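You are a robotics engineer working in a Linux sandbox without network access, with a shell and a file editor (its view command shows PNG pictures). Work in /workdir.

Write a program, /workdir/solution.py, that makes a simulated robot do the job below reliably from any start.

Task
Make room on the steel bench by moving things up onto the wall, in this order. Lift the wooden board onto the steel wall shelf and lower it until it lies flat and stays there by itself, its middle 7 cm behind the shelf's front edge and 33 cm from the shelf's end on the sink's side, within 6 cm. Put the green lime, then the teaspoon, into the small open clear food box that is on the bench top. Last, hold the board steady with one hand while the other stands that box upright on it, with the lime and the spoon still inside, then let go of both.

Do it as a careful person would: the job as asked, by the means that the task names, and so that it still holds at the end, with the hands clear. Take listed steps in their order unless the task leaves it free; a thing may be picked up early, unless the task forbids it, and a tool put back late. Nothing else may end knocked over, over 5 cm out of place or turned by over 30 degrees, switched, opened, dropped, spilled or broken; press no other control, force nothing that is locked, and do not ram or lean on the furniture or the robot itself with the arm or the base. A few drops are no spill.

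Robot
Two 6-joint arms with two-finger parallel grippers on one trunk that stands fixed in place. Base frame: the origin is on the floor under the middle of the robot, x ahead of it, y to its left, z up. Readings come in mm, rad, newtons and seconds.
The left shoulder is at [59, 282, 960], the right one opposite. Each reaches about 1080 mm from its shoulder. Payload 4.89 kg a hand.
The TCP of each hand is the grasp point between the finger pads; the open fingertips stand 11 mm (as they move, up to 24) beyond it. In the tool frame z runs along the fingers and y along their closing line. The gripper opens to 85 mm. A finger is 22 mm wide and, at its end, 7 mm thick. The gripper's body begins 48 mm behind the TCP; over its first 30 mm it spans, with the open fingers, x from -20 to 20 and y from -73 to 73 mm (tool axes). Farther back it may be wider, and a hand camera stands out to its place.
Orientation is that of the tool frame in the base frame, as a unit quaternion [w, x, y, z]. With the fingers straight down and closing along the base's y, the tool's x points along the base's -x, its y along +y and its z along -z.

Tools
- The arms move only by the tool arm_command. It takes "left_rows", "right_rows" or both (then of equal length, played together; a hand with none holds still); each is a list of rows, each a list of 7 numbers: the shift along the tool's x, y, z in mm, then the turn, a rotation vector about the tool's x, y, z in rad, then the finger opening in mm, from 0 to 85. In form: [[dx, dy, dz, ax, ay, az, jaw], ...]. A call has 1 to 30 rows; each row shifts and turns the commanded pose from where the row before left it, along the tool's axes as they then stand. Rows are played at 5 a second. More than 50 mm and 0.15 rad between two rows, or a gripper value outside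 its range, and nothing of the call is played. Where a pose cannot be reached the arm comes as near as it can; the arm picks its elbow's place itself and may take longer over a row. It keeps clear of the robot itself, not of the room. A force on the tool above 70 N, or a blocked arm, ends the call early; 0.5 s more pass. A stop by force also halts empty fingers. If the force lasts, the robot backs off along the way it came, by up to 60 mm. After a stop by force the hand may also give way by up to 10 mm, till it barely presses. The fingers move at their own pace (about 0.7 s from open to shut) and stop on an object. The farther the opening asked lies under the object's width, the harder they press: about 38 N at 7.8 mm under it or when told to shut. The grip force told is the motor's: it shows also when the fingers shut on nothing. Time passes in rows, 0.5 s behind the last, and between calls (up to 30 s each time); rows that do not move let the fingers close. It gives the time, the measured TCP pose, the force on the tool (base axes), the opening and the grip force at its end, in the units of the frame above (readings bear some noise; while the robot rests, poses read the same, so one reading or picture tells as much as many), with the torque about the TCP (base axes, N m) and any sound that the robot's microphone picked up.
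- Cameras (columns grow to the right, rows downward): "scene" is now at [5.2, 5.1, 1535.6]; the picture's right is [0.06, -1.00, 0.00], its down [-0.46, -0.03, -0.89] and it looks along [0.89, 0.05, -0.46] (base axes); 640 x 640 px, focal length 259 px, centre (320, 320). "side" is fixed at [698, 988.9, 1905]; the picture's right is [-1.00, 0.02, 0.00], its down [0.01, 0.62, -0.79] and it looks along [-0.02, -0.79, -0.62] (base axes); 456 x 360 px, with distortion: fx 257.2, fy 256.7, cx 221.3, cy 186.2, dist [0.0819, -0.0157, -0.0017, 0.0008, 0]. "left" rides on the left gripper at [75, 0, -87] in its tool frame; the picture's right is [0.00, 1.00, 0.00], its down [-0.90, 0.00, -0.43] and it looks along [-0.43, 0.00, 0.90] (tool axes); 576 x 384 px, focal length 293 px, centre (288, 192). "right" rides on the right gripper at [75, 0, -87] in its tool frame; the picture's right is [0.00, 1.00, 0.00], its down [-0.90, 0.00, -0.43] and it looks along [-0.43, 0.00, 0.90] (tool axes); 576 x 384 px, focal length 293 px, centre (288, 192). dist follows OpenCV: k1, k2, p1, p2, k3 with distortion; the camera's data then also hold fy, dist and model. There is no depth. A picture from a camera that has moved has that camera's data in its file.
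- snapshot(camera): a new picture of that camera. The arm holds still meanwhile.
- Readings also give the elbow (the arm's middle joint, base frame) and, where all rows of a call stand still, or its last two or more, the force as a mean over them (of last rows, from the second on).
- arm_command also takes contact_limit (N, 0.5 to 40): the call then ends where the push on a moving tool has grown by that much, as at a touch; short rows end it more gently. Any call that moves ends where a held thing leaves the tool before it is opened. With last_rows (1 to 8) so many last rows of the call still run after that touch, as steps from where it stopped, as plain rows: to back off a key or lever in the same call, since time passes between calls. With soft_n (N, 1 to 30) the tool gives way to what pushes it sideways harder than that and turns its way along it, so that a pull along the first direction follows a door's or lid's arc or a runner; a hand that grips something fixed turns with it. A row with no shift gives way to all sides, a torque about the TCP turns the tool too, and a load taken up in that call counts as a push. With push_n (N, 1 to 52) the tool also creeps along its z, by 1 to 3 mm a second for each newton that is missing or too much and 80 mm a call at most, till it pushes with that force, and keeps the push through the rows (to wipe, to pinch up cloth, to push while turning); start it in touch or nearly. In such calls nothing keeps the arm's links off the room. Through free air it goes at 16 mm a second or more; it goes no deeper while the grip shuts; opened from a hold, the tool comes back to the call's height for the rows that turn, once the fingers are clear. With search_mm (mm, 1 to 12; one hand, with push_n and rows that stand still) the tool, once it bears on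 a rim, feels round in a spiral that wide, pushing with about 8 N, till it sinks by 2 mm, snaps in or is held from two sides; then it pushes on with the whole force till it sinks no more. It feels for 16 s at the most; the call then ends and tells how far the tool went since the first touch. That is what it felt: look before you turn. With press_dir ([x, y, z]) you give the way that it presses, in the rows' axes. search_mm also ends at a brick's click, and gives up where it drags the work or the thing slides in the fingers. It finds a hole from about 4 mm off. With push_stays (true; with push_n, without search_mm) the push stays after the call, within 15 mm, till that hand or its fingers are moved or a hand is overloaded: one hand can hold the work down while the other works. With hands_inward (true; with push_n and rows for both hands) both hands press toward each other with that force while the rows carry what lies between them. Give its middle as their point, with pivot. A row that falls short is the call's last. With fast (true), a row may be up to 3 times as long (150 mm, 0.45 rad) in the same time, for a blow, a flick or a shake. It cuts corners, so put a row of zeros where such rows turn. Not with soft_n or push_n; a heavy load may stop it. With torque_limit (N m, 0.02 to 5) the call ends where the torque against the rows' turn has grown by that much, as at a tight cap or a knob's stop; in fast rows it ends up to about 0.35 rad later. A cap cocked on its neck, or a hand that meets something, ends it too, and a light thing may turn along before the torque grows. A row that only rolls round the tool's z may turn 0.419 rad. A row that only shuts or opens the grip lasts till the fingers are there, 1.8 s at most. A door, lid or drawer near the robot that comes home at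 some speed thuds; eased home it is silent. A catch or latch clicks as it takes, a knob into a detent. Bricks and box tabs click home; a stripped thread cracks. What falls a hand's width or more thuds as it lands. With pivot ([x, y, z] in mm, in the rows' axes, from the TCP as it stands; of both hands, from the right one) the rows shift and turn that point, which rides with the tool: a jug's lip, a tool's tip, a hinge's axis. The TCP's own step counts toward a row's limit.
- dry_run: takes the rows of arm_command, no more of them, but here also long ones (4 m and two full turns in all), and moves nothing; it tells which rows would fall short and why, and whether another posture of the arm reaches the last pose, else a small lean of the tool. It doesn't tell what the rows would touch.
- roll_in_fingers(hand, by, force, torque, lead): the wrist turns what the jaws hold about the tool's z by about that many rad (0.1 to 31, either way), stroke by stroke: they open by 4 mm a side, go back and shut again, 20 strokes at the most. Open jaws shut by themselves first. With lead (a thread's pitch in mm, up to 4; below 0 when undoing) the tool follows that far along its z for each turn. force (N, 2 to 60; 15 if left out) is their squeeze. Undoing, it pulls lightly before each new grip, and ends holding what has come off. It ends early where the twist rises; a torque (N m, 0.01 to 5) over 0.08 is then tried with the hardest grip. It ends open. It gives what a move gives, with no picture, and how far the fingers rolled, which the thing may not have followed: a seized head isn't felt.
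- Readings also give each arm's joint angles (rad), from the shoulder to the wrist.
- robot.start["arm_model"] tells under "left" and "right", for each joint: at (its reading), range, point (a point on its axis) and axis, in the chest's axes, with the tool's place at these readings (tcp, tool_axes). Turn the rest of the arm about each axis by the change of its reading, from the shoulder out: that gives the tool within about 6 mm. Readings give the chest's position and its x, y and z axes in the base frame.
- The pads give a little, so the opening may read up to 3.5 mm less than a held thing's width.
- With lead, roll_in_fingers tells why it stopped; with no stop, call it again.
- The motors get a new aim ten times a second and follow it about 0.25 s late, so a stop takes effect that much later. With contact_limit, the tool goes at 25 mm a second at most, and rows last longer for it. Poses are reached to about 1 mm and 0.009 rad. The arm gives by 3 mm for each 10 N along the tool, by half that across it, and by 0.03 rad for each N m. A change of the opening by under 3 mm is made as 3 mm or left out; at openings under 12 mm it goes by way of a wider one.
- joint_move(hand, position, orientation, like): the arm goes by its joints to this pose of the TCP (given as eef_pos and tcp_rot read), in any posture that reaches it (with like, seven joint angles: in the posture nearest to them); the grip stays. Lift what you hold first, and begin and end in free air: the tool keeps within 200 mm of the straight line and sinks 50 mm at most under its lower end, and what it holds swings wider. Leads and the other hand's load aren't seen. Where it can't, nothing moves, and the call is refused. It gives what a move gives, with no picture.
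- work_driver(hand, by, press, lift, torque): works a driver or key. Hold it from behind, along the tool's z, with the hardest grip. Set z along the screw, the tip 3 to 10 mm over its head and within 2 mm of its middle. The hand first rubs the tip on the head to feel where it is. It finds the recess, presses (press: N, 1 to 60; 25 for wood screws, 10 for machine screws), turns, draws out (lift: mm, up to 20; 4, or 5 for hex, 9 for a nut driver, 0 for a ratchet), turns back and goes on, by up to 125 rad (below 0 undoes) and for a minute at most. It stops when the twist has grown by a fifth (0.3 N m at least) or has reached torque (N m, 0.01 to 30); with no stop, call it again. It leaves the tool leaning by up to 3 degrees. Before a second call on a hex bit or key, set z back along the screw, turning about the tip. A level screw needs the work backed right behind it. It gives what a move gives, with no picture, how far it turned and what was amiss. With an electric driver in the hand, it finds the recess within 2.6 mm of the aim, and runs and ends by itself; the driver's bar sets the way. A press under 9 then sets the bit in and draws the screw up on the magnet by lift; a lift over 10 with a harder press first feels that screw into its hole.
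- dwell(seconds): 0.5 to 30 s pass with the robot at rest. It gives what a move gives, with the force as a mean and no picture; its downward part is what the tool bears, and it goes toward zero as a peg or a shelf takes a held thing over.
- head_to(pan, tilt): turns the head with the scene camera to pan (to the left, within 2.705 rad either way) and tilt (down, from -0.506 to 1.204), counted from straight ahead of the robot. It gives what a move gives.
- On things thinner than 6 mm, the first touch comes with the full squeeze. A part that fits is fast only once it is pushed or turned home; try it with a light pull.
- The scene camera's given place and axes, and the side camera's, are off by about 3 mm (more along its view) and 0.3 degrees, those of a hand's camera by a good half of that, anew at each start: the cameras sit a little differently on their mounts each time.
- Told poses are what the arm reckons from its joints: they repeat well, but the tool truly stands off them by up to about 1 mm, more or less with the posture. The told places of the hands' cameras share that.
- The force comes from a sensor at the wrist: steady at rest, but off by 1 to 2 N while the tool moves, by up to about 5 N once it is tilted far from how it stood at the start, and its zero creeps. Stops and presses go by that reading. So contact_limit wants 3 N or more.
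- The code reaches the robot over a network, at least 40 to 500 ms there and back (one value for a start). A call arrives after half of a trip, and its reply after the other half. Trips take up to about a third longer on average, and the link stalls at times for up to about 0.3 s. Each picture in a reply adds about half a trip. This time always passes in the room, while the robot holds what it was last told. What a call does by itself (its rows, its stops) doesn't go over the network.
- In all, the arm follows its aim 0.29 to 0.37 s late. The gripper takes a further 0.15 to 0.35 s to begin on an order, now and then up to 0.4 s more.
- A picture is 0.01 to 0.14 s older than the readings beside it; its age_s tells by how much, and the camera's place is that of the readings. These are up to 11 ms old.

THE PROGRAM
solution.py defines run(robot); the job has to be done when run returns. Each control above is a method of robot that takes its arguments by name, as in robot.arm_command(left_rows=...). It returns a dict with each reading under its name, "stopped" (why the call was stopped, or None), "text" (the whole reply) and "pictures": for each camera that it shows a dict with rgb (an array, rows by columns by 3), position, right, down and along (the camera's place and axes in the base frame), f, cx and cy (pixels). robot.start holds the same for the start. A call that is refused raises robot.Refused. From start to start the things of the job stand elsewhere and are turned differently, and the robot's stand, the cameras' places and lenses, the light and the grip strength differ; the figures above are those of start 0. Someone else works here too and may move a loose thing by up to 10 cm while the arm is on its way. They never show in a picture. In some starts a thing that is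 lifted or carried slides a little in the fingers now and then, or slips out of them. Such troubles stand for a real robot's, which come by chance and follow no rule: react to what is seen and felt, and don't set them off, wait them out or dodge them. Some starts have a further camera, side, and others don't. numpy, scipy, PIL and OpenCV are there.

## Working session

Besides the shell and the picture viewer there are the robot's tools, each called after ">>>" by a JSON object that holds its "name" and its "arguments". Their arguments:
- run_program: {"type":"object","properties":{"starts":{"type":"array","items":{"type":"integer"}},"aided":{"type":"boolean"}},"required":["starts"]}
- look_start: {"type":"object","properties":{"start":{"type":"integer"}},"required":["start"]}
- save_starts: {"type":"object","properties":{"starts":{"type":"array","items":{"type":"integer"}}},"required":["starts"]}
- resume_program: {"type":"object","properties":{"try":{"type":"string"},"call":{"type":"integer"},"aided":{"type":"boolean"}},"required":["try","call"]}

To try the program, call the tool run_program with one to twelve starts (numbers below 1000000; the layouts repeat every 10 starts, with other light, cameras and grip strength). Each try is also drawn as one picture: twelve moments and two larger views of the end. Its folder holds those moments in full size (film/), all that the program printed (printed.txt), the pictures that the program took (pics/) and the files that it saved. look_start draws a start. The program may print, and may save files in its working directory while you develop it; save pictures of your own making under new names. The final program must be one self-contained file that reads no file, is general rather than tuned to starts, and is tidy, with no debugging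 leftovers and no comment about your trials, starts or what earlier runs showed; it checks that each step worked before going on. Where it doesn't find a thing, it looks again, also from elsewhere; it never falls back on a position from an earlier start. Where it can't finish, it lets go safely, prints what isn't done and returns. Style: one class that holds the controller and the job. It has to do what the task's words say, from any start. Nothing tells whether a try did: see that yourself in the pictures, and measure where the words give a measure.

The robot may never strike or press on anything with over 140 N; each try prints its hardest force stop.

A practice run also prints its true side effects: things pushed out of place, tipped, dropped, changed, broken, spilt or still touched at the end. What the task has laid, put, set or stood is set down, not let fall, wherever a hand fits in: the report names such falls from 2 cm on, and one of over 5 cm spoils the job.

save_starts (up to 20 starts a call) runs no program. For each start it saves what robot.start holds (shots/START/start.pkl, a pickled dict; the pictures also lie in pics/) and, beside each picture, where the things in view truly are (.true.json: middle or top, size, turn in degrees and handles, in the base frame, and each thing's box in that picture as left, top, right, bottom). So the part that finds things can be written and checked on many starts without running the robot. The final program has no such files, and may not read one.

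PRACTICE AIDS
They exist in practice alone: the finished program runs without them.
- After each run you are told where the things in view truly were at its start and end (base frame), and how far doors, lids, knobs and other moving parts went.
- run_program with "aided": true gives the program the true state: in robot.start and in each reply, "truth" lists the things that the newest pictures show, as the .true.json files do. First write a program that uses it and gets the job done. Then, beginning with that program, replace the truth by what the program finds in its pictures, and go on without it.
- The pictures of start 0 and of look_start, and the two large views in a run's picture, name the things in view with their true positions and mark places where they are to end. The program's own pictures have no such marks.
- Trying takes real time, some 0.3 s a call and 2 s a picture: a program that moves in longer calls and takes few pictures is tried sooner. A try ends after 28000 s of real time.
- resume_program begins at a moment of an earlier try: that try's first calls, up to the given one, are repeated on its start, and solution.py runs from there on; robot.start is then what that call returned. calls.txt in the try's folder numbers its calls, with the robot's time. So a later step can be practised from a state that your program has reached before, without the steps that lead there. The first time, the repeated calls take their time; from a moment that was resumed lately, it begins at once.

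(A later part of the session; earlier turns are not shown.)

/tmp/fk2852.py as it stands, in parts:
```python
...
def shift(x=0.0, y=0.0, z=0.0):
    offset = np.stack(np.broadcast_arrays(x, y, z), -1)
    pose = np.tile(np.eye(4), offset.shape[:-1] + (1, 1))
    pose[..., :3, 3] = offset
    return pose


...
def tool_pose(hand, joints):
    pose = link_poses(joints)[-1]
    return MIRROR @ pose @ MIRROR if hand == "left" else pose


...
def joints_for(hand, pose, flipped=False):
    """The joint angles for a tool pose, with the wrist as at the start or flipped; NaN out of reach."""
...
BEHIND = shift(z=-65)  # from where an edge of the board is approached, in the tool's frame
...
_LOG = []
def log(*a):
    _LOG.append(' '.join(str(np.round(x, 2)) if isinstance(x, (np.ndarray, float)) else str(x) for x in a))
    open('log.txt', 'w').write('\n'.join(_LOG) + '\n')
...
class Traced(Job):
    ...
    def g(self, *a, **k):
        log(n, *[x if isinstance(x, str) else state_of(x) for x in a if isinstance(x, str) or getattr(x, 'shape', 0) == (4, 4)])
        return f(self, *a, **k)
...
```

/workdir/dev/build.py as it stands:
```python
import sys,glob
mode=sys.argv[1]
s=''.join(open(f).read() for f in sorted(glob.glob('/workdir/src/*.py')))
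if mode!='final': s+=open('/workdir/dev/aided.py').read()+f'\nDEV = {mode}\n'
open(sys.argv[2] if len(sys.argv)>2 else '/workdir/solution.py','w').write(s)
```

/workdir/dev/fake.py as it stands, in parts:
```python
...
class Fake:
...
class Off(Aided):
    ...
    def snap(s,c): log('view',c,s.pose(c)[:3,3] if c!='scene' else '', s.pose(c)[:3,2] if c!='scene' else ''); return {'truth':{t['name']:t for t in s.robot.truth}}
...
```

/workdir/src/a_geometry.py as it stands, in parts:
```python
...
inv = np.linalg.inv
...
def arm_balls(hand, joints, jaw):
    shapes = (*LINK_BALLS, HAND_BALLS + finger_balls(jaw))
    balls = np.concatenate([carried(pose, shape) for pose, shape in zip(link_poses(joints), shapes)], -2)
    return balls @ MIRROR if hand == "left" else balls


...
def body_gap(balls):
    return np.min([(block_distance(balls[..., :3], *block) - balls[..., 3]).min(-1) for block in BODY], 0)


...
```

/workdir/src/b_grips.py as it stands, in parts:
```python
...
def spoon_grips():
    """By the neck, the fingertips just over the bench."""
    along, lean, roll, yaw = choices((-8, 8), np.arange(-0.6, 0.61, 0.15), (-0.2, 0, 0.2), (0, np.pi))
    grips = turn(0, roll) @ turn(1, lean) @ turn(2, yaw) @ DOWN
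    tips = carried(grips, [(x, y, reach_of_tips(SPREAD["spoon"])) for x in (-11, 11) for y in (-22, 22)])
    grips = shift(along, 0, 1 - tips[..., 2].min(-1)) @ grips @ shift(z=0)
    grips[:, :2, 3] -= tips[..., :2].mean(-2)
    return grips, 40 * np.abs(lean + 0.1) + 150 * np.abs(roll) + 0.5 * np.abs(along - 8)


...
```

```bash
cd /workdir; sed -n 22,46p runs/013_start111/log.txt | cut -c1-400; echo; tail -8 runs/013_start111/calls.txt | cut -c1-400; echo ==112; sed -n 24,34p runs/013_start112/log.txt | cut -c1-330;  tail -12 runs/013_start112/calls.txt | cut -c1-400
```

```text
 truth spoon [421.0, 521.0, 907.0] -24.0 0 [900.0, 914.0]
   t79.6 n14    right p[ 357. -514. 1244.] q[-0.75 -0.45  1.65  1.2   1.57  0.  ] F[0.7, 0.8, -0.2] M[-0.1, 0.08, 0.01] w85.3 g0.1
lift_board
 pinch right True [-150.61  -71.31   11.  ] z [0.99 0.12 0.  ] x [-0.12  0.99 -0.  ]
 pinch left False [  8.25 105.63  11.  ] z [ 0.56 -0.83  0.  ] x [-0.83 -0.56  0.  ]
pinch right [-150.61  -71.31   11.      1.7    -0.  ]
   t82.5 n6    right p[ 357. -514. 1244.] q[-0.75 -0.45  1.65  1.2   1.57  0.  ] F[0.3, 0.7, -0.3] M[-0.08, 0.04, 0.0] w52.0 g0.0
   t92.5 n26    right p[ 368.  -63. 1301.] q[-0.04 -0.38  1.84  0.92  0.21  0.85] F[2.3, -3.2, 0.5] M[0.1, 0.01, 0.33] w52.5 g0.1
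   t102.6 n36    right p[ 207.  -47. 1106.] q[ 1.34 -0.25  2.25  0.4  -2.48  2.55] F[3.9, -2.1, 1.7] M[-0.07, 0.23, 0.49] w52.5 g0.0
   t110.8 n48 SHORT   right p[ 202. -144.  946.] q[ 1.4   0.03  2.58  1.03 -2.77 -0.54] F[4.3, -2.2, 1.7] M[-0.04, 0.24, 0.4] w52.5 g0.0
 SWING MISSED [ 1.34 -0.25  2.25  0.4  -2.49  2.56] [ 1.41  0.11  2.7   1.24 -2.86 -1.57] [ 1.4   0.03  2.58  1.03 -2.77 -0.54] clock: 110.8
left_eef_pos: [357.2, 512.5, 1242.1]
left_tcp_rot: [-0.001, -0.367, 0.93, -0.002]
left_wrist_force: [0.4, -0.5, 0.0]
left_moment: [0.06, 0.04, -0.01]
left_gripper_width: 85.3
left_grasp_force: 0.1
left_joint angles: [-0.749, -0.449, 0.0, 1.649, 1.197, 1.567, 0.0]
left_elbow: [-69.9, 289.0, 1342.9]
right_eef_pos: [201.5, -143.7, 945.8]
right_tcp_rot: [0.123, 0.659, 0.259, 0.695]
right_
   t112.3 n8 SHORT   right p[ 201. -144.  946.] q[ 1.4   0.03  2.58  1.03 -2.77 -0.54] F[4.3, -2.0, 1.7] M[-0.04, 0.23, 0.37] w52.5 g0.1
 SWING MISSED [ 1.4   0.03  2.58  1.03 -2.77 -0.54] [ 1.43 -0.    2.63  1.01 -2.68 -1.11] [ 1.4   0.03  2.58  1.03 -2.77 -0.54] clock: 112.3
left_eef_pos: [357.1, 512.6, 1242.1]

35 92.5 s arm_command
36 93.9 s joint_move
37 100.7 s arm_command
38 102.6 s arm_command
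39 109.4 s arm_command
40 110.8 s arm_command
41 112.3 s arm_command
42 113.8 s arm_command
==112
   t80.4 n18    right p[ 357. -512. 1243.] q[-0.74 -0.45  1.65  1.2   1.57  0.  ] F[-0.1, 0.1, 1.0] M[-0.02, 0.0, 0.01] w85.1 g0.0
lift_board
 pinch right True [-155.18  -20.23   11.  ] z [0.93 0.37 0.  ] x [ 0.37 -0.93  0.  ]
 pinch left False [  9.11 111.29  11.  ] z [ 0.72 -0.7   0.  ] x [ 0.7   0.72 -0.  ]
pinch right [-155.18  -20.23   11.     -1.2     0.  ]
   t83.2 n6    right p[ 357. -512. 1243.] q[-0.74 -0.45  1.65  1.2   1.57  0.  ] F[-0.2, -0.3, 0.8] M[0.03, -0.02, 0.01] w52.4 g0.0
   t92.4 n26    right p[ 383.  -37. 1274.] q[ 0.04 -0.36  1.99  1.53  0.21  0.45] F[-3.8, -1.7, 2.0] M[-0.3, -0.19, -0.67] w52.4 g0.0
   t102.1 n35    right p[ 120.  -93. 1189.] q[ 1.54 -0.17  2.62  2.08 -2.43  1.25] F[-4.7, 0.4, 0.4] M[-0.05, 0.42, -0.28] w52.4 g0.0
   t105.6 n18 SHORT   right p[ 141. -130.  940.] q[ 1.6   0.07  2.69  1.39 -2.75  1.51] F[-2.8, 0.0, -1.7] M[0.05, -0.17, -0.26] w52.4 g0.1
   t106.7 n5 SHORT   right p[ 141. -131.  940.] q[ 1.6   0.08  2.69  1.4  -2.75  1.51] F[-2.9, 0.1, -1.9] M[0.07, -0.19, -0.28] w52.4 g0.1
 truth board [360.0, -117.0, 911.0] 180.0 0 [900.0, 922.0]
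34 92.4 s arm_command
35 93.8 s joint_move
36 100.5 s arm_command
37 102.1 s arm_command
38 105.6 s arm_command
39 106.7 s arm_command
40 108.1 s head_to
41 108.2 s snapshot
42 108.3 s snapshot
43 109.3 s arm_command
44 112.5 s arm_command
45 114.0 s arm_command
```

```bash
cd /workdir; for s in 110 113 116 118 119; do echo == $s; grep -E "^ pinch|^close" -A1 runs/013_start$s/log.txt | dev/lg | cut -c1-200| grep -v "^--"; done
```

```text
== 110
 pinch R True [-150.61 -78.69 11 ] z [ 0.99 -0.12 0 ] x [ 0.12 0.99 -0 ]
 pinch L False [ 8.25 105.63 11 ] z [ 0.56 -0.83 0 ] x [-0.83 -0.56 0 ]
pinch R [-150.61 -78.69 11 1.45 -0 ]
close R board
 t130.8 n6 R p[ 509 -246 911.] F[2.1, -2.5, -2.8] M[-0.18, -0.31, 0.14] w22.1 g40.0
close L board
 t160.9 n6 L p[ 707 -61 1007.] F[-1.1, -0.2, 0.9] M[-0.1, -0.1, 0.43] w22.1 g39.8
close R lime
 t244.1 n6 R p[ 663 -390 930.] F[-0.8, 0.3, 3.5] M[-0.05, -0.06, 0.01] w42.4 g37.4
close L spoon
 t299.4 n6 L p[655 522 926.] F[-0.2, 0.6, 0.8] M[-0.12, -0.04, -0.03] w6.0 g37.8
 pinch L False [-118.02 103.07 11 ] z [ 0.48 -0.88 0 ] x [-0.88 -0.48 0 ]
pinch L [-118.02 103.07 11 -2.64 0 ]
close L board
 t360.1 n6 L p[ 799 -47 1421.] F[-1.2, 0.3, 1.2] M[-0.07, -0.1, 0.27] w22.1 g39.9
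close R box
 t383.6 n6 R p[624 50 960.] F[2.8, -2.1, -1.1] M[-0.05, 0.11, -0.03] w7.5 g39.4
== 113
 pinch R True [-152.69 -83.03 11 ] z [0.97 0.25 0 ] x [-0.25 0.97 -0 ]
 pinch L False [ 8.42 114.35 11 ] z [ 0.78 -0.62 0 ] x [ 0.62 0.78 -0 ]
pinch R [-152.69 -83.03 11 1.82 -0 ]
close R board
 t115.3 n6 R p[ 257 -150 911.] F[-0.9, -0.5, 5.2] M[-0.13, 0.43, -0.12] w21.9 g29.9
close L board
 t146.0 n6 L p[ 457 46 1007.] F[-1.7, 1.3, 0.2] M[-0.06, 0.11, -0.28] w21.9 g29.5
close L box
 t228.4 n6 L p[380 435 958.] F[1.5, -0.6, 0.7] M[0.11, 0.17, 0.01] w7.1 g29.6
close L lime
 t268.5 n6 L p[ 385 -346 929.] F[0.1, -0.7, 0.8] M[0.13, 0.0, 0.02] w44.0 g28.0
close L spoon
 t316.7 n6 L p[509 356 926.] F[-0.4, -0.1, -0.9] M[0.1, -0.09, -0.01] w6.0 g28.3
 pinch L False [-118.02 103.07 11 ] z [ 0.48 -0.88 0 ] x [-0.88 -0.48 0 ]
pinch L [-118.02 103.07 11 -2.64 0 ]
close L board
 t367.3 n6 L p[ 535 54 1420.] F[-0.1, -0.6, -1.9] M[-0.05, 0.08, -0.14] w21.9 g29.8
close R box
 t387.5 n6 R p[501 -53 959.] F[-0.8, -0.7, 0.2] M[0.0, -0.09, 0.04] w7.7 g29.8
== 116
 pinch R True [-149 -75 11.] z [1 0 0.] x [ 0 1 -0.]
 pinch L False [ 8.42 114.35 11 ] z [ 0.78 -0.62 0 ] x [ 0.62 0.78 -0 ]
pinch R [-149 -75 11 1.57 -0 ]
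close R board
 t114.9 n6 R p[ 361 -192 911.] F[2.2, -0.2, 2.3] M[0.08, 0.15, 0.32] w22.1 g33.5
close L board
 t145.8 n6 L p[ 555 -2 1008.] F[1.2, -0.7, -1.5] M[-0.2, 0.01, -0.07] w22.1 g33.7
close L box
 t236.5 n6 L p[435 299 958.] F[0.2, 0.4, 0.9] M[-0.02, 0.08, 0.0] w7.3 g33.9
close R lime
 t287.8 n6 R p[ 499 -439 930.] F[0.1, -0.2, 2.9] M[0.03, 0.06, 0.01] w44.0 g33.4
close L spoon
 t346.2 n6 L p[520 487 926.] F[0.1, 0.2, 1.1] M[-0.02, 0.01, 0.01] w5.9 g31.1
 pinch L False [-118.02 103.07 11 ] z [ 0.48 -0.88 0 ] x [-0.88 -0.48 0 ]
pinch L [-118.02 103.07 11 -2.64 0 ]
close L board
 t397.2 n6 L p[ 639 2 1420.] F[5.4, 0.0, -2.3] M[-0.15, -0.09, -0.39] w22.1 g33.5
close R box
 t418.6 n6 R p[519 -54 960.] F[1.6, 0.7, 0.8] M[-0.13, 0.21, 0.09] w7.6 g34.0
== 118
 pinch R True [-150.61 -56.31 11 ] z [0.99 0.12 0 ] x [-0.12 0.99 -0 ]
 pinch L False [ 8.42 114.35 11 ] z [ 0.78 -0.62 0 ] x [ 0.62 0.78 -0 ]
pinch R [-150.61 -56.31 11 1.7 -0 ]
close R board
 t126.4 n6 R p[ 309 -173 911.] F[-1.7, 1.1, -0.6] M[-0.07, -0.03, -0.55] w21.9 g41.8
close L board
 t161.3 n6 L p[ 505 -2 1010.] F[4.1, 4.0, 4.4] M[-0.22, 0.21, -0.83] w21.9 g41.8
close L box
 t261.6 n6 L p[491 331 959.] F[-0.2, 0.5, -0.4] M[-0.13, -0.02, 0.05] w7.3 g41.0
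close R lime
 t320.5 n6 R p[ 448 -448 930.] F[0.1, 0.6, 2.1] M[-0.05, 0.06, -0.02] w41.3 g38.1
close L spoon
 t386.1 n6 L p[683 321 926.] F[1.0, 1.2, 0.0] M[-0.19, 0.15, 0.0] w7.3 g41.3
 pinch L False [-148.02 103.07 11 ] z [ 0.48 -0.88 0 ] x [-0.88 -0.48 0 ]
pinch L [-148.02 103.07 11 -2.64 0 ]
close L board
 t449.8 n6 L p[ 574 -2 1422.] F[3.1, 2.2, 4.8] M[0.57, 0.09, -0.59] w21.9 g41.6
close R box
 t474.4 n6 R p[512 -55 957.] F[0.4, 0.2, 1.1] M[-0.12, 0.21, 0.02] w7.6 g41.7
== 119
 pinch R True [-152.69 -81.97 11 ] z [ 0.97 -0.25 0 ] x [ 0.25 0.97 -0 ]
 pinch L False [ 8.42 114.35 11 ] z [ 0.78 -0.62 0 ] x [ 0.62 0.78 -0 ]
pinch R [-152.69 -81.97 11 1.32 -0 ]
close R board
 t149.9 n6 R p[ 457 -299 911.] F[3.6, -2.4, 0.0] M[0.1, -0.26, 0.06] w22.0 g21.7
close L board
 t185.2 n6 L p[ 656 -104 1008.] F[-1.5, 0.6, 0.1] M[-0.16, 0.24, -0.12] w22.0 g21.8
close L box
 t286.8 n6 L p[651 149 960.] F[-0.3, -0.3, 0.7] M[-0.03, -0.12, 0.0] w7.2 g21.4
close R lime
 t342.0 n6 R p[ 856 -430 929.] F[0.3, -1.1, 2.1] M[-0.04, 0.04, 0.0] w44.8 g21.7
close L spoon
 t399.6 n6 L p[617 437 926.] F[-0.1, -0.8, 1.3] M[0.1, 0.02, 0.02] w6.0 g20.3
 pinch L False [-118.02 103.07 11 ] z [ 0.48 -0.88 0 ] x [ 0.88 0.48 -0 ]
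pinch L [-118.02 103.07 11 0.5 -0 ]
close L board
 t467.6 n6 L p[ 732 -96 1421.] F[-2.5, 1.0, -1.4] M[0.2, 0.21, 0.09] w22.0 g22.3
close R box
 t491.7 n6 R p[618 -54 958.] F[0.0, -2.0, 1.1] M[0.22, 0.04, 0.21] w7.5 g21.4
```

```bash
cd /workdir; cat > /tmp/g.py <<'E'
exec(open('/workdir/src/a_geometry.py').read())
np.set_printoptions(suppress=True,linewidth=200,precision=0)
import re,glob
def rep(q,jaw=52):
    B=arm_balls('right',np.array(q),jaw)
    d=np.linalg.norm(B[:,None,:3]-B[None,:,:3],axis=-1)-B[:,None,3]-B[None,:,3]
    cam=[23,24]; 
    return dict(cam_w1=d[np.ix_(cam,[14,15,16])].min(), cam_w2=d[np.ix_(cam,[17,18])].min(), back_w1=d[np.ix_([25],[14,15,16])].min(), body_w1=d[np.ix_([21,22],[14,15,16])].min(), fing_w1=d[26:,[14,15,16]].min(), tool_trunk=d[21:,:9].min(), heel_trunk=d[15:21,:9].min(), body=body_gap(B[5:]))
f=lambda d:{k:int(v) for k,v in d.items()}
print(f(rep([1.4,0.03,2.58,1.03,-2.77,-0.54])))
print(f(rep([1.6,0.08,2.69,1.4,-2.75,1.51])))
print(arm_balls('right',np.array([1.6,0.08,2.69,1.4,-2.75,1.51]),52)[:26].T)
# min over all reached configs
R=[]
for fn in glob.glob('/workdir/runs/*/log.txt'):
    for l in open(fn):
        for m in re.finditer(r'(left|right) p\[([^]]*)\] q\[([^]]*)\]',l):
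            q=[float(x) for x in m[3].split()]
            if len(q)==6 and abs(q[4])>2.3: R.append((tuple(q),'SHORT' in l,fn[14:-8],m[2]))
R=sorted(set(R)); 
rows=[(rep(q),q,s,fn,p) for q,s,fn,p in R]
for key in ('cam_w1','heel_trunk','body'):
    print(key)
    for r,q,s,fn,p in sorted(rows,key=lambda r:r[0][key])[:7]: print('  ',int(r[key]),q,s,fn,p)
E
python /tmp/g.py
```

```text
{'cam_w1': 24, 'cam_w2': 65, 'back_w1': 69, 'body_w1': 22, 'fing_w1': 12, 'tool_trunk': 146, 'heel_trunk': 90, 'body': 94}
{'cam_w1': 22, 'cam_w2': 83, 'back_w1': 71, 'body_w1': 23, 'fing_w1': 15, 'tool_trunk': 87, 'heel_trunk': 69, 'body': 62}
[[  60.   60.   60.  -82.  -78.  -78.  -79.  -79.  -83.   34.   51.   51.   50.   49.   48.   69.   -0.  -79.  -79.  -96.  -41.    4.   43.   83.   55.   18.]
 [-420. -420. -420. -424. -417. -410. -404. -397. -390. -387. -361. -335. -310. -286. -265. -243. -245. -252. -240. -235. -211. -191. -174. -243. -225. -144.]
 [ 970.  890.  835.  960. 1045. 1129. 1214. 1299. 1384. 1384. 1318. 1253. 1188. 1127. 1072. 1018. 1018. 1038.  979.  919.  924.  927.  931.  921.  923.  935.]
 [  62.   66.   72.   66.   48.   48.   48.   48.   66.   66.   46.   42.   42.   42.   42.   48.   42.   48.   42.   48.   42.   41.   41.   28.   20.   20.]]
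cam_w1
   7 (1.54, -0.17, 2.62, 2.08, -2.43, 1.25) False 013_start112  120.  -93. 1189.
   22 (1.6, 0.08, 2.69, 1.4, -2.75, 1.51) True 013_start112  141. -131.  940.
   22 (1.6, 0.07, 2.69, 1.39, -2.75, 1.51) True 013_start112  141. -130.  940.
   24 (1.4, 0.02, 2.58, 1.03, -2.77, -0.54) True 013_start115  201. -145.  946.
   24 (1.4, 0.02, 2.58, 1.02, -2.77, -0.54) True 013_start115  201. -145.  946.
   24 (1.4, 0.03, 2.58, 1.03, -2.77, -0.54) True 013_start111  201. -144.  946.
   24 (1.4, 0.03, 2.58, 1.03, -2.77, -0.54) True 013_start111  202. -144.  946.
heel_trunk
   46 (1.06, 0.09, 2.72, 1.24, -2.38, -1.57) False 013_start113  257. -150.  911.
   47 (1.06, 0.1, 2.72, 1.25, -2.38, -1.57) False 013_start113  257. -150.  911.
   49 (1.37, 0.07, 2.72, 1.24, -2.55, 1.58) True 013_start112  187. -135.  920.
   49 (0.86, 0.11, 2.71, 1.24, -2.31, -1.57) False 013_start118  309. -173.  911.
   50 (0.86, 0.11, 2.71, 1.25, -2.31, -1.58) False 013_start118  309. -173.  912.
   55 (1.16, 0.1, 2.71, 1.25, -2.61, -1.58) False 013_start118  244. -182.  911.
   55 (1.38, 0.1, 2.71, 1.24, -2.7, -1.57) False 013_start113  194. -167.  911.
body
   28 (1.18, -0.36, 1.42, -0.51, -2.51, -1.57) False 013_start113  242. -134. 1451.
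   29 (0.98, -0.36, 1.42, -0.52, -2.42, -1.56) False 013_start118  294. -156. 1451.
   35 (0.93, -0.45, 1.7, -0.42, -2.35, -1.49) False 013_start118  296. -162. 1354.
   37 (0.83, -0.32, 1.38, -0.51, -2.4, -1.56) False 010_start106  346. -175. 1452.
   38 (0.83, -0.32, 1.39, -0.5, -2.41, -1.57) False 008_start106  346. -175. 1451.
   39 (0.84, -0.32, 1.42, -0.58, -2.4, -1.49) False 008_start106  340. -177. 1425.
   40 (1.06, 0.1, 2.72, 1.25, -2.38, -1.57) False 013_start113  257. -150.  911.
```

```bash
cd /workdir; cat > solution.py <<'E'
import numpy as np
from scipy.spatial.transform import Rotation
def run(robot):
    r=robot.start
    R=Rotation.from_quat(np.roll(r['right_tcp_rot'],-1)).as_matrix()
    for d in ([0,0,-30],[0,-30,0],[-20,0,0],[0,30,-30]):
        try:
            t=robot.dry_run(right_rows=[[*(R.T@np.array(d)).tolist(),0,0,0,52]])
            print(d,t['text'][-330:])
        except Exception as e: print(e)
E
```

```text
(no output)
```

>>> {"name": "resume_program", "arguments": {"try": "013_start112", "call": 39}}

```text
start 112: the program ran to its end; ended at 107 s after 4 calls; force stops 0; side effects: none; picture: runs/014_start112/film.png
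truly, at the start (base frame, mm): wooden board middle [360.0, -117.0, 911.0], turned 180.0 degrees; wall shelf top top [696.0, 70.0, 1410.0], turned -90.0 degrees; lime middle [547.0, -421.0, 923.0], turned -88.0 degrees; food box middle [332.0, 157.0, 930.0], turned 75.0 degrees; teaspoon middle [406.0, 460.0, 907.0], turned -75.0 degrees; board top [360.0, -117.0, 922.0], turned 180.0 degrees; blender lid middle [598.0, 520.0, 1262.0], turned -90.0 degrees; blender jug middle [598.0, 495.0, 1153.0], turned -90.0 degrees; chilli jar middle [648.0, 260.0, 1460.0], turned -69.0 degrees; paprika jar middle [648.0, 330.0, 1460.0], turned -76.0 degrees; pestle middle [625.0, 174.0, 994.0], turned -94.0 degrees; blender speed dial middle [505.0, 520.0, 985.0], turned to 0.0 degrees (shut 0.0, open 120.0); oregano jar middle [648.0, 400.0, 1460.0], turned -83.0 degrees; lid middle [648.0, 260.0, 1504.0], turned -69.0 degrees; lid middle [648.0, 330.0, 1504.0], turned -76.0 degrees; cumin jar middle [648.0, 470.0, 1460.0], turned -90.0 degrees
truly, at the end (base frame, mm): wooden board middle [360.0, -117.0, 911.0], turned 180.0 degrees; wall shelf top top [696.0, 70.0, 1410.0], turned -90.0 degrees; lime middle [547.0, -421.0, 923.0], turned -88.0 degrees; food box middle [332.0, 157.0, 930.0], turned 75.0 degrees; teaspoon middle [406.0, 460.0, 907.0], turned -75.0 degrees; board top [360.0, -117.0, 922.0], turned 180.0 degrees; blender lid middle [598.0, 520.0, 1262.0], turned -90.0 degrees; blender jug middle [598.0, 495.0, 1153.0], turned -90.0 degrees; blender speed dial middle [505.0, 520.0, 985.0], turned to 0.0 degrees (shut 0.0, open 120.0); blender middle [598.0, 520.0, 975.0], turned -90.0 degrees; cumin jar middle [648.0, 470.0, 1460.0], turned -90.0 degrees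; oregano jar middle [648.0, 400.0, 1460.0], turned -83.0 degrees; lid middle [648.0, 470.0, 1504.0], turned -90.0 degrees; paprika jar middle [648.0, 330.0, 1460.0], turned -76.0 degrees; lid middle [648.0, 400.0, 1504.0], turned -83.0 degrees; lid middle [648.0, 330.0, 1504.0], turned -76.0 degrees
truly, parts that move: blender speed dial turns from 0 (shut) to 120 (open) degrees: 0 at the start, 0 to 0 on the way, 0 at the end
[0, 0, -30] every row is in reach
[0, -30, 0] right hand would fall short: row 1 (row 1: the arm would meet the robot's body; short by 25.0 mm and 0.0 rad; no clear posture reaches the last pose from here; it does with the tool turned by [-0.14, 0.384, -0.314] rad about the base axes)
[-20, 0, 0] right hand would fall short: row 1 (row 1: the arm would meet the robot's body; short by 20.0 mm and 0.0 rad; no clear posture reaches the last pose from here; it does with the tool turned by [0.087, -0.14, -0.209] rad about the base axes)
[0, 30, -30] every row is in reach
```

```bash
cd /workdir; cat >> /tmp/g.py <<'E'
print('---')
np.set_printoptions(precision=3)
q=np.array([1.6,0.08,2.69,1.4,-2.75,1.51]); T=tool_pose('right',q)
for d in ([0,0,-30],[0,-5,0],[0,-30,0],[-20,0,0],[0,30,-30]):
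    qq=joints_for('right',shift(*d)@T,True); print(d,qq,f(rep(qq)))
for r,q,s,fn,p in sorted(rows,key=lambda r:-abs(r[1][4]))[:16]: print('  ',q,s,fn,p,f(r))
E
python /tmp/g.py | sed -n '/---/,$p'
```

```text
---
[0, 0, -30] [ 1.6    0.238  2.708  1.577 -2.75   1.51 ] {'cam_w1': 22, 'cam_w2': 83, 'back_w1': 71, 'body_w1': 23, 'fing_w1': 15, 'tool_trunk': 84, 'heel_trunk': 60, 'body': 32}
[0, -5, 0] [ 1.601  0.07   2.702  1.403 -2.751  1.51 ] {'cam_w1': 22, 'cam_w2': 83, 'back_w1': 71, 'body_w1': 23, 'fing_w1': 15, 'tool_trunk': 82, 'heel_trunk': 65, 'body': 62}
[0, -30, 0] [ 1.605  0.019  2.761  1.412 -2.755  1.507] {'cam_w1': 22, 'cam_w2': 83, 'back_w1': 70, 'body_w1': 23, 'fing_w1': 15, 'tool_trunk': 58, 'heel_trunk': 45, 'body': 62}
[-20, 0, 0] [ 1.698  0.104  2.67   1.467 -2.845  1.443] {'cam_w1': 20, 'cam_w2': 82, 'back_w1': 65, 'body_w1': 20, 'fing_w1': 7, 'tool_trunk': 85, 'heel_trunk': 75, 'body': 62}
[0, 30, -30] [ 1.596  0.271  2.633  1.533 -2.746  1.512] {'cam_w1': 22, 'cam_w2': 83, 'back_w1': 71, 'body_w1': 23, 'fing_w1': 15, 'tool_trunk': 114, 'heel_trunk': 86, 'body': 32}
   (1.4, 0.02, 2.58, 1.02, -2.77, -0.54) True 013_start115  201. -145.  946. {'cam_w1': 24, 'cam_w2': 65, 'back_w1': 69, 'body_w1': 22, 'fing_w1': 12, 'tool_trunk': 145, 'heel_trunk': 89, 'body': 96}
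   (1.4, 0.02, 2.58, 1.03, -2.77, -0.54) True 013_start115  201. -145.  946. {'cam_w1': 24, 'cam_w2': 65, 'back_w1': 69, 'body_w1': 22, 'fing_w1': 12, 'tool_trunk': 146, 'heel_trunk': 90, 'body': 96}
   (1.4, 0.02, 2.59, 1.04, -2.77, -0.55) True 013_start117  201. -145.  945. {'cam_w1': 24, 'cam_w2': 65, 'back_w1': 69, 'body_w1': 22, 'fing_w1': 12, 'tool_trunk': 143, 'heel_trunk': 87, 'body': 94}
   (1.4, 0.03, 2.58, 1.03, -2.77, -0.54) True 013_start111  201. -144.  946. {'cam_w1': 24, 'cam_w2': 65, 'back_w1': 69, 'body_w1': 22, 'fing_w1': 12, 'tool_trunk': 146, 'heel_trunk': 90, 'body': 94}
   (1.4, 0.03, 2.58, 1.03, -2.77, -0.54) True 013_start111  202. -144.  946. {'cam_w1': 24, 'cam_w2': 65, 'back_w1': 69, 'body_w1': 22, 'fing_w1': 12, 'tool_trunk': 146, 'heel_trunk': 90, 'body': 94}
   (1.4, 0.02, 2.59, 1.03, -2.76, -0.55) True 013_start114  202. -144.  946. {'cam_w1': 26, 'cam_w2': 65, 'back_w1': 69, 'body_w1': 22, 'fing_w1': 12, 'tool_trunk': 143, 'heel_trunk': 86, 'body': 94}
   (1.4, 0.02, 2.59, 1.03, -2.76, -0.54) True 013_start114  202. -144.  946. {'cam_w1': 25, 'cam_w2': 65, 'back_w1': 69, 'body_w1': 22, 'fing_w1': 12, 'tool_trunk': 143, 'heel_trunk': 86, 'body': 94}
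   (1.6, 0.07, 2.69, 1.39, -2.75, 1.51) True 013_start112  141. -130.  940. {'cam_w1': 22, 'cam_w2': 83, 'back_w1': 71, 'body_w1': 23, 'fing_w1': 15, 'tool_trunk': 87, 'heel_trunk': 69, 'body': 64}
   (1.6, 0.08, 2.69, 1.4, -2.75, 1.51) True 013_start112  141. -131.  940. {'cam_w1': 22, 'cam_w2': 83, 'back_w1': 71, 'body_w1': 23, 'fing_w1': 15, 'tool_trunk': 87, 'heel_trunk': 69, 'body': 62}
   (1.54, 0.09, 2.7, 1.26, -2.72, 1.57) True 013_start112  154. -148.  918. {'cam_w1': 26, 'cam_w2': 85, 'back_w1': 70, 'body_w1': 23, 'fing_w1': 16, 'tool_trunk': 73, 'heel_trunk': 61, 'body': 47}
   (1.38, 0.1, 2.71, 1.24, -2.7, -1.57) False 013_start113  194. -167.  911. {'cam_w1': 79, 'cam_w2': 85, 'back_w1': 35, 'body_w1': 24, 'fing_w1': 19, 'tool_trunk': 104, 'heel_trunk': 55, 'body': 41}
   (1.16, 0.1, 2.71, 1.25, -2.61, -1.58) False 013_start118  244. -182.  911. {'cam_w1': 85, 'cam_w2': 85, 'back_w1': 38, 'body_w1': 27, 'fing_w1': 31, 'tool_trunk': 116, 'heel_trunk': 55, 'body': 42}
   (0.97, 0.13, 2.67, 1.24, -2.55, -1.57) False 010_start106  296. -191.  911. {'cam_w1': 88, 'cam_w2': 85, 'back_w1': 41, 'body_w1': 29, 'fing_w1': 38, 'tool_trunk': 139, 'heel_trunk': 69, 'body': 54}
   (0.98, 0.13, 2.67, 1.24, -2.55, -1.57) False 010_start106  296. -191.  911. {'cam_w1': 88, 'cam_w2': 85, 'back_w1': 41, 'body_w1': 29, 'fing_w1': 38, 'tool_trunk': 139, 'heel_trunk': 69, 'body': 53}
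   (1.37, 0.07, 2.72, 1.24, -2.55, 1.58) True 013_start112  187. -135.  920. {'cam_w1': 26, 'cam_w2': 85, 'back_w1': 79, 'body_w1': 29, 'fing_w1': 38, 'tool_trunk': 90, 'heel_trunk': 49, 'body': 46}
   (0.97, 0.13, 2.68, 1.24, -2.54, -1.57) False 008_start106  296. -192.  910. {'cam_w1': 89, 'cam_w2': 85, 'back_w1': 42, 'body_w1': 29, 'fing_w1': 39, 'tool_trunk': 135, 'heel_trunk': 65, 'body': 51}
```

```bash
cd /workdir; (cat src/a_geometry.py; cat <<'E'
import pickle
def run(robot):
    r=robot.start; q0=np.delete(r['right_joint angles'],2); rng=np.random.default_rng(0); out=[]
    for k in range(260):
        q=np.array([rng.uniform(.8,1.8),rng.uniform(-.1,.15),rng.uniform(2.55,2.9),rng.uniform(1.0,1.5),rng.uniform(-3,-2.2),rng.choice([-1.57,1.57])+rng.normal()*.1])
        mid=np.array([q[0],q[1]-.05,2.55,q[3],-2.3,q[5]])
        line=np.vstack([np.linspace(q0,mid,9),np.linspace(mid,q,23)[1:]])
        P=tool_pose('right',line); st=inv(P[:-1])@P[1:]
        rows=np.c_[st[:,:3,3],Rotation.from_matrix(st[:,:3,:3]).as_rotvec(),np.full(len(st),52)].tolist()
        try: t=robot.dry_run(right_rows=rows)['text']
        except Exception as e: t='EXC '+str(e)
        out.append((line[1:],t))
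    pickle.dump(out,open('dry.pkl','wb'))
E
) > solution.py
```

```text
(no output)
```

>>> {"name": "resume_program", "arguments": {"try": "013_start112", "call": 37}}

```text
start 112: the program ran to its end; ended at 123 s after 260 calls; force stops 0; side effects: none; picture: runs/015_start112/film.png
truly, at the start (base frame, mm): wooden board middle [360.0, -117.0, 911.0], turned 180.0 degrees; wall shelf top top [696.0, 70.0, 1410.0], turned -90.0 degrees; lime middle [547.0, -421.0, 923.0], turned -88.0 degrees; food box middle [332.0, 157.0, 930.0], turned 75.0 degrees; teaspoon middle [406.0, 460.0, 907.0], turned -75.0 degrees; board top [360.0, -117.0, 922.0], turned 180.0 degrees; blender lid middle [598.0, 520.0, 1262.0], turned -90.0 degrees; blender jug middle [598.0, 495.0, 1153.0], turned -90.0 degrees; chilli jar middle [648.0, 260.0, 1460.0], turned -69.0 degrees; paprika jar middle [648.0, 330.0, 1460.0], turned -76.0 degrees; pestle middle [625.0, 174.0, 994.0], turned -94.0 degrees; blender speed dial middle [505.0, 520.0, 985.0], turned to 0.0 degrees (shut 0.0, open 120.0); oregano jar middle [648.0, 400.0, 1460.0], turned -83.0 degrees; lid middle [648.0, 260.0, 1504.0], turned -69.0 degrees; lid middle [648.0, 330.0, 1504.0], turned -76.0 degrees; cumin jar middle [648.0, 470.0, 1460.0], turned -90.0 degrees
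truly, at the end (base frame, mm): wooden board middle [360.0, -117.0, 911.0], turned 180.0 degrees; wall shelf top top [696.0, 70.0, 1410.0], turned -90.0 degrees; lime middle [547.0, -421.0, 923.0], turned -88.0 degrees; food box middle [332.0, 157.0, 930.0], turned 75.0 degrees; teaspoon middle [406.0, 460.0, 907.0], turned -75.0 degrees; board top [360.0, -117.0, 922.0], turned 180.0 degrees; blender lid middle [598.0, 520.0, 1262.0], turned -90.0 degrees; blender jug middle [598.0, 495.0, 1153.0], turned -90.0 degrees; blender speed dial middle [505.0, 520.0, 985.0], turned to 0.0 degrees (shut 0.0, open 120.0); blender middle [598.0, 520.0, 975.0], turned -90.0 degrees; cumin jar middle [648.0, 470.0, 1460.0], turned -90.0 degrees; oregano jar middle [648.0, 400.0, 1460.0], turned -83.0 degrees; lid middle [648.0, 470.0, 1504.0], turned -90.0 degrees; paprika jar middle [648.0, 330.0, 1460.0], turned -76.0 degrees; lid middle [648.0, 400.0, 1504.0], turned -83.0 degrees; lid middle [648.0, 330.0, 1504.0], turned -76.0 degrees
truly, parts that move: blender speed dial turns from 0 (shut) to 120 (open) degrees: 0 at the start, 0 to 0 on the way, 0 at the end
```

```bash
cd /workdir; cat > /tmp/g2.py <<'E'
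exec(open('/tmp/g.py').read().split("print(f(rep([1.4")[0])
import pickle,collections
np.set_printoptions(precision=2)
D=pickle.load(open('/workdir/runs/015_start112/dry.pkl','rb'))
ok=[];bad=[];why=collections.Counter()
for line,t in D:
    m=re.search(r'row (\d+): ([^;]*);',t)
    if not m:
        why[t[-30:]]+=1; ok+=list(line[8:]); continue
    k=int(m[1])-1; why[m[2]]+=1
    ok+=list(line[8:k]); bad.append((line[k],m[2],k))
print(why)
ok=np.array(ok); print('ok max elbow',ok[:,2].max(),'max q5',np.abs(ok[:,4]).max())
import matplotlib; 
E
python /tmp/g2.py 2>&1 | tail -5; cat >> /tmp/g2.py <<'E'
E
sed -i '/^import matplotlib/d' /tmp/g2.py; cat >> /tmp/g2.py <<'E'
im=np.full((500,1000,3),255,np.uint8)
def pt(q,side): return (int((q[2]-2.5)/0.45*480)+10+500*side, int((abs(q[4])-2.15)/0.9*480)+10)
for q in ok: cv2.circle(im,pt(q,q[5]>0),1,(0,180,0),-1)
for q,w,k in bad: cv2.circle(im,pt(q,q[5]>0),3,(0,0,255) if 'body' in w else (255,0,0),-1)
for s in (0,1):
  for e in (2.6,2.7,2.8,2.9): cv2.putText(im,str(e),(pt([0,0,e,0,2.2],s)[0]-10,20),0,.4,0)
  for e in (2.3,2.5,2.7,2.8,2.9): cv2.putText(im,str(e),pt([0,0,2.5,0,e],s),0,.4,0)
cv2.imwrite('/tmp/a.png',im)
E
python /tmp/g2.py
```

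```text
Traceback (most recent call last):
  File "/tmp/g2.py", line 14, in <module>
    import matplotlib;
    ^^^^^^^^^^^^^^^^^
ModuleNotFoundError: No module named 'matplotlib'
Counter({"the arm would meet the robot's body": 141, 'every row is in reach': 119})
ok max elbow 2.800363715201172 max q5 2.8158661058107857
```

View /tmp/a.png

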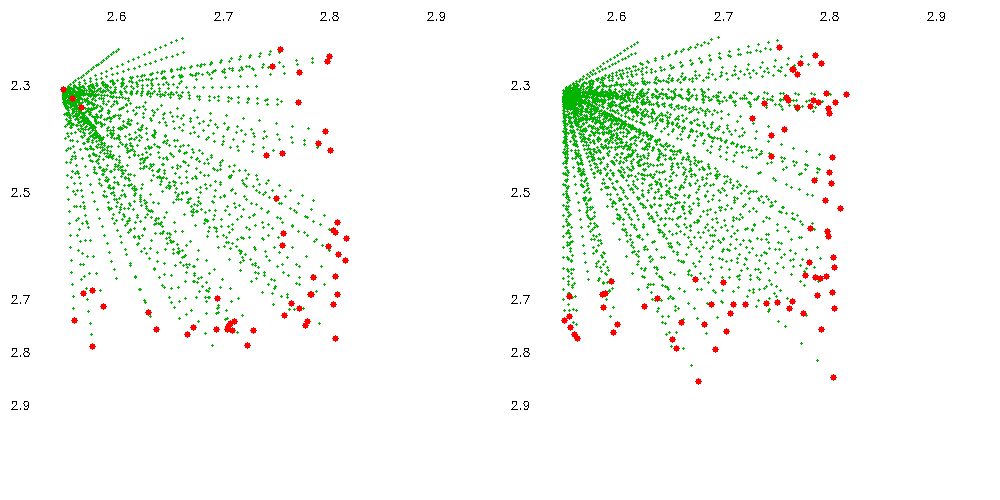

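```bash
cd /workdir; cat >> /tmp/g2.py <<'E'
def feats(q):
    B=arm_balls('right',q,52)
    return np.linalg.norm(B[...,:,None,:3]-B[...,None,:,:3],axis=-1)-B[...,:,None,3]-B[...,None,:,3]
Fo=feats(ok[::2]); Bq=np.array([b[0] for b in bad]); Fb=feats(Bq)
mn=Fo.min(0); left=np.ones(len(Bq),bool)
for it in range(7):
    # pair whose gap at the blocked states lies within 3 mm of the least at any free state
    sc=((Fb[left]<mn+3)&(Fo.max(0)-mn>12)).sum(0); i,j=np.unravel_index(sc.argmax(),sc.shape)
    hit=left&(Fb[:,i,j]<mn[i,j]+3); print(i,j,'min free',mn[i,j].round(1),'explains',hit.sum(),Bq[hit][:2]); left&=~hit
print(left.sum()); print(Bq[left][:12])
E
python /tmp/g2.py
```

```text
Counter({"the arm would meet the robot's body": 141, 'every row is in reach': 119})
ok max elbow 2.800363715201172 max q5 2.8158661058107857
17 26 min free 221.7 explains 76 [[ 1.53  0.02  2.8   1.41 -2.84  1.34]
 [ 1.47 -0.07  2.77  1.18 -2.72  1.64]]
17 29 min free 221.7 explains 65 [[ 1.75  0.01  2.8   1.25 -2.56 -1.61]
 [ 1.77 -0.11  2.8   1.49 -2.25 -1.47]]
0 0 min free -124.0 explains 0 []
0 0 min free -124.0 explains 0 []
0 0 min free -124.0 explains 0 []
0 0 min free -124.0 explains 0 []
0 0 min free -124.0 explains 0 []
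0
[]
```

```bash
cd /workdir; sed -i 's/&(Fo.max(0)-mn>12))/\&(np.percentile(Fo,8,axis=0)-mn>3)\&(mn<70))/' /tmp/g2.py; python /tmp/g2.py
```

```text
Counter({"the arm would meet the robot's body": 141, 'every row is in reach': 119})
ok max elbow 2.800363715201172 max q5 2.8158661058107857
6 11 min free 54.2 explains 75 [[ 1.53  0.02  2.8   1.41 -2.84  1.34]
 [ 1.47 -0.07  2.77  1.18 -2.72  1.64]]
15 20 min free 58.0 explains 46 [[ 1.07  0.03  2.68  1.47 -2.85  1.34]
 [ 0.81 -0.01  2.58  1.33 -2.78 -1.65]]
3 19 min free 12.1 explains 2 [[ 1.62  0.12  2.74  1.02 -2.42  1.69]
 [ 1.57 -0.04  2.74  1.   -2.42 -1.52]]
0 0 min free -124.0 explains 18 [[ 1.69  0.06  2.55  1.12 -2.3  -1.47]
 [ 0.95 -0.02  2.74  1.02 -2.32  1.38]]
0 0 min free -124.0 explains 0 []
0 0 min free -124.0 explains 0 []
0 0 min free -124.0 explains 0 []
0
[]
```

```bash
cd /workdir; cat >> /tmp/g2.py <<'E'
print('elbow-blocked: tip, elbow, q5')
A=Bq[(np.abs(Bq[:,4])<2.62)&(Bq[:,2]>2.7)]; A=A[np.argsort(A[:,3])]; print(A[::3][:,[3,2,4,1,0,5]].T)
print('q5-blocked')
A=Bq[(np.abs(Bq[:,4])>2.62)&(Bq[:,2]<2.73)]; A=A[np.argsort(A[:,3])]; print(A[::2][:,[3,4,5,2,0]].T)
print(Bq[(Bq[:,2]<2.6)&(Bq[:,4]>-2.4)], [b[2] for b in bad if b[0][2]<2.6 and b[0][4]>-2.4])
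E
python /tmp/g2.py | sed -n '/elbow-blocked/,$p'
```

```text
elbow-blocked: tip, elbow, q5
[[ 1.    1.02  1.04  1.06  1.09  1.13  1.15  1.17  1.2   1.23  1.24  1.26  1.29  1.32  1.34  1.37  1.42  1.48]
 [ 2.74  2.74  2.75  2.75  2.76  2.77  2.78  2.77  2.78  2.8   2.8   2.8   2.8   2.8   2.8   2.82  2.82  2.8 ]
 [-2.42 -2.42 -2.5  -2.26 -2.32 -2.32 -2.56 -2.26 -2.33 -2.59 -2.43 -2.38 -2.58 -2.41 -2.61 -2.31 -2.58 -2.32]
 [-0.04  0.12  0.06  0.    0.1  -0.04  0.05  0.12 -0.08 -0.02  0.01 -0.1  -0.05 -0.04  0.05  0.13  0.09 -0.1 ]
 [ 1.57  1.62  1.41  1.23  1.76  0.8   1.77  1.14  0.93  1.47  1.7   1.17  1.14  1.19  1.14  1.47  1.5   1.43]
 [-1.52  1.69 -1.46 -1.49  1.43 -1.51  1.38  1.41  1.59 -1.62  1.45 -1.61  1.57 -1.65  1.55  1.38 -1.67  1.65]]
q5-blocked
[[ 1.    1.02  1.04  1.05  1.06  1.06  1.07  1.1   1.11  1.17  1.19  1.21  1.26  1.29  1.33  1.37  1.38  1.41  1.43  1.44  1.46  1.47  1.5 ]
 [-2.7  -2.75 -2.66 -2.69 -2.76 -2.73 -2.75 -2.68 -2.69 -2.75 -2.74 -2.7  -2.73 -2.69 -2.78 -2.72 -2.75 -2.7  -2.74 -2.73 -2.75 -2.75 -2.76]
 [ 1.64 -1.63  1.85 -1.5  -1.65  1.61 -1.6  -1.41  1.71  1.5   1.52  1.65 -1.55  1.71 -1.65  1.68 -1.56  1.68  1.68  1.64 -1.58 -1.56  1.57]
 [ 2.72  2.67  2.59  2.69  2.67  2.56  2.69  2.58  2.56  2.56  2.66  2.71  2.56  2.64  2.58  2.71  2.73  2.69  2.6   2.55  2.64  2.71  2.56]
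 [ 1.39  1.15  1.67  1.12  1.27  1.09  1.04  1.48  1.55  1.26  1.28  0.94  1.27  1.75  0.81  0.94  1.77  1.56  0.86  1.17  1.05  1.14  1.04]]
[[ 1.69  0.06  2.55  1.12 -2.3  -1.47]
 [ 1.66 -0.01  2.55  1.45 -2.3  -1.6 ]
 [ 1.62  0.01  2.56  1.53 -2.32 -1.31]
 [ 1.67 -0.07  2.55  1.3  -2.3  -1.53]
 [ 1.69 -0.08  2.55  1.36 -2.3  -1.67]
 [ 1.71  0.04  2.55  1.15 -2.3  -1.4 ]
 [ 1.66  0.01  2.55  1.34 -2.3  -1.61]
 [ 1.68 -0.01  2.55  1.23 -2.3  -1.35]
 [ 1.62 -0.01  2.55  1.32 -2.3  -1.64]
 [ 1.6  -0.05  2.55  1.23 -2.3  -1.53]
 [ 1.69  0.    2.56  1.56 -2.32 -1.34]
 [ 1.73 -0.03  2.57  1.48 -2.33 -0.95]
 [ 1.68  0.04  2.56  1.26 -2.32 -1.2 ]
 [ 1.7   0.04  2.55  1.15 -2.3  -1.53]] [7, 7, 6, 7, 7, 7, 7, 7, 7, 7, 6, 5, 6, 7]
```

```bash
cd /workdir; sed -i 's/^JOINT_LOW = .*/JOINT_LOW = np.array([-2.8, -1.5, 0.25, -1.05, -2.66, -2.98])/; s/^JOINT_HIGH = .*/JOINT_HIGH = np.array([2.8, 1.85, 2.74, 4.68, 2.66, 2.98])/' src/a_geometry.py; sed -i 's/ @ grips @ shift(z=0)/ @ grips/' src/b_grips.py; time dev/fakes; grep -h "^ pinch right" /tmp/fake/log?.txt
```

```text
0 ok clock 367.6 cpu 26.0  views 27 jumps 0 missed 0
1 ok clock 357.1 cpu 22.5  views 27 jumps 0 missed 0
2 ok clock 403.9 cpu 34.8 fetch views 26 jumps 0 missed 0
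3 ok clock 378.1 cpu 21.8 fetch views 28 jumps 0 missed 0
4 ok clock 393.5 cpu 24.1 fetch views 28 jumps 0 missed 0
5 ok clock 401.2 cpu 27.0 fetch views 28 jumps 0 missed 0
6 ok clock 408.4 cpu 22.3 fetch views 28 jumps 0 missed 0
7 ok clock 390.9 cpu 25.3 fetch views 28 jumps 0 missed 0
8 ok clock 410.8 cpu 25.3 fetch views 28 jumps 0 missed 0
9 ok clock 433.6 cpu 30.1 fetch views 28 jumps 0 missed 0
 pinch right True [-150.61  -78.69   11.  ] z [ 0.99 -0.12  0.  ] x [ 0.12  0.99 -0.  ]
 pinch right True [-155.18    9.77   11.  ] z [0.93 0.37 0.  ] x [-0.37  0.93 -0.  ]
 pinch right True [-158.07   11.98   11.  ] z [0.88 0.48 0.  ] x [ 0.48 -0.88  0.  ]
 pinch right True [-155.18  -50.23   11.  ] z [0.93 0.37 0.  ] x [-0.37  0.93 -0.  ]
 pinch right True [-155.18    9.77   11.  ] z [0.93 0.37 0.  ] x [-0.37  0.93 -0.  ]
 pinch right True [-155.18    9.77   11.  ] z [0.93 0.37 0.  ] x [-0.37  0.93 -0.  ]
 pinch right True [-149.  -75.   11.] z [1. 0. 0.] x [ 0.  1. -0.]
 pinch right True [-155.18    9.77   11.  ] z [0.93 0.37 0.  ] x [-0.37  0.93 -0.  ]
 pinch right True [-150.61  -56.31   11.  ] z [0.99 0.12 0.  ] x [-0.12  0.99 -0.  ]
 pinch right True [-155.18  -84.77   11.  ] z [ 0.93 -0.37  0.  ] x [ 0.37  0.93 -0.  ]
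real	2m11.780s
user	4m0.227s
sys	0m2.862s
```

```bash
cd /workdir; sed -i 's/1.85, 2.74, 4.68/1.85, 2.78, 4.68/' src/a_geometry.py; cat > /tmp/p.py <<'E'
import sys; sys.argv=['x']; __name__='x'
exec(open('/workdir/dev/fake.py').read()); os.chdir('/tmp')
SEED=0
class P(Off):
    def pinch(s,h,g,f):
        print('   q',joints_for(h,np.array([s.place['board']@g@BEHIND,s.place['board']@g]),f).round(2).tolist()); raise RuntimeError('x')
    def hand_view(s,*a): return [s.snap('left')]
    def rest(s,*h): pass
for n in (1,2,3,8):
    _LOG.clear(); j=P(Fake(n))
    try: j.run()
    except RuntimeError: print(n,[l for l in _LOG if l.startswith(' pinch')])
E
python /tmp/p.py
```

```text
   q [[1.32, 0.08, 2.74, 1.25, -2.52, -1.57], [1.03, 0.09, 2.73, 1.25, -2.22, -1.57]]
1 [' pinch right True [-155.18   -5.23   11.  ] z [0.93 0.37 0.  ] x [-0.37  0.93 -0.  ]', ' pinch left False [  8.25 105.63  11.  ] z [ 0.56 -0.83  0.  ] x [-0.83 -0.56  0.  ]']
   q [[1.53, 0.09, 2.73, 1.25, -2.6, 1.57], [1.22, 0.09, 2.73, 1.25, -2.29, 1.57]]
2 [' pinch right True [-158.07   11.98   11.  ] z [0.88 0.48 0.  ] x [ 0.48 -0.88  0.  ]', ' pinch left False [  9.11 111.29  11.  ] z [ 0.72 -0.7   0.  ] x [ 0.7   0.72 -0.  ]']
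   q [[1.33, 0.09, 2.73, 1.25, -2.52, 1.57], [1.04, 0.11, 2.71, 1.25, -2.24, 1.57]]
3 [' pinch right True [-155.18  -50.23   11.  ] z [0.93 0.37 0.  ] x [ 0.37 -0.93  0.  ]', ' pinch left False [  8.42 114.35  11.  ] z [ 0.78 -0.62  0.  ] x [ 0.62  0.78 -0.  ]']
   q [[1.16, 0.1, 2.71, 1.25, -2.6, -1.57], [0.86, 0.11, 2.71, 1.25, -2.31, -1.57]]
8 [' pinch right True [-150.61  -56.31   11.  ] z [0.99 0.12 0.  ] x [-0.12  0.99 -0.  ]', ' pinch left False [  8.42 114.35  11.  ] z [ 0.78 -0.62  0.  ] x [ 0.62  0.78 -0.  ]']
```

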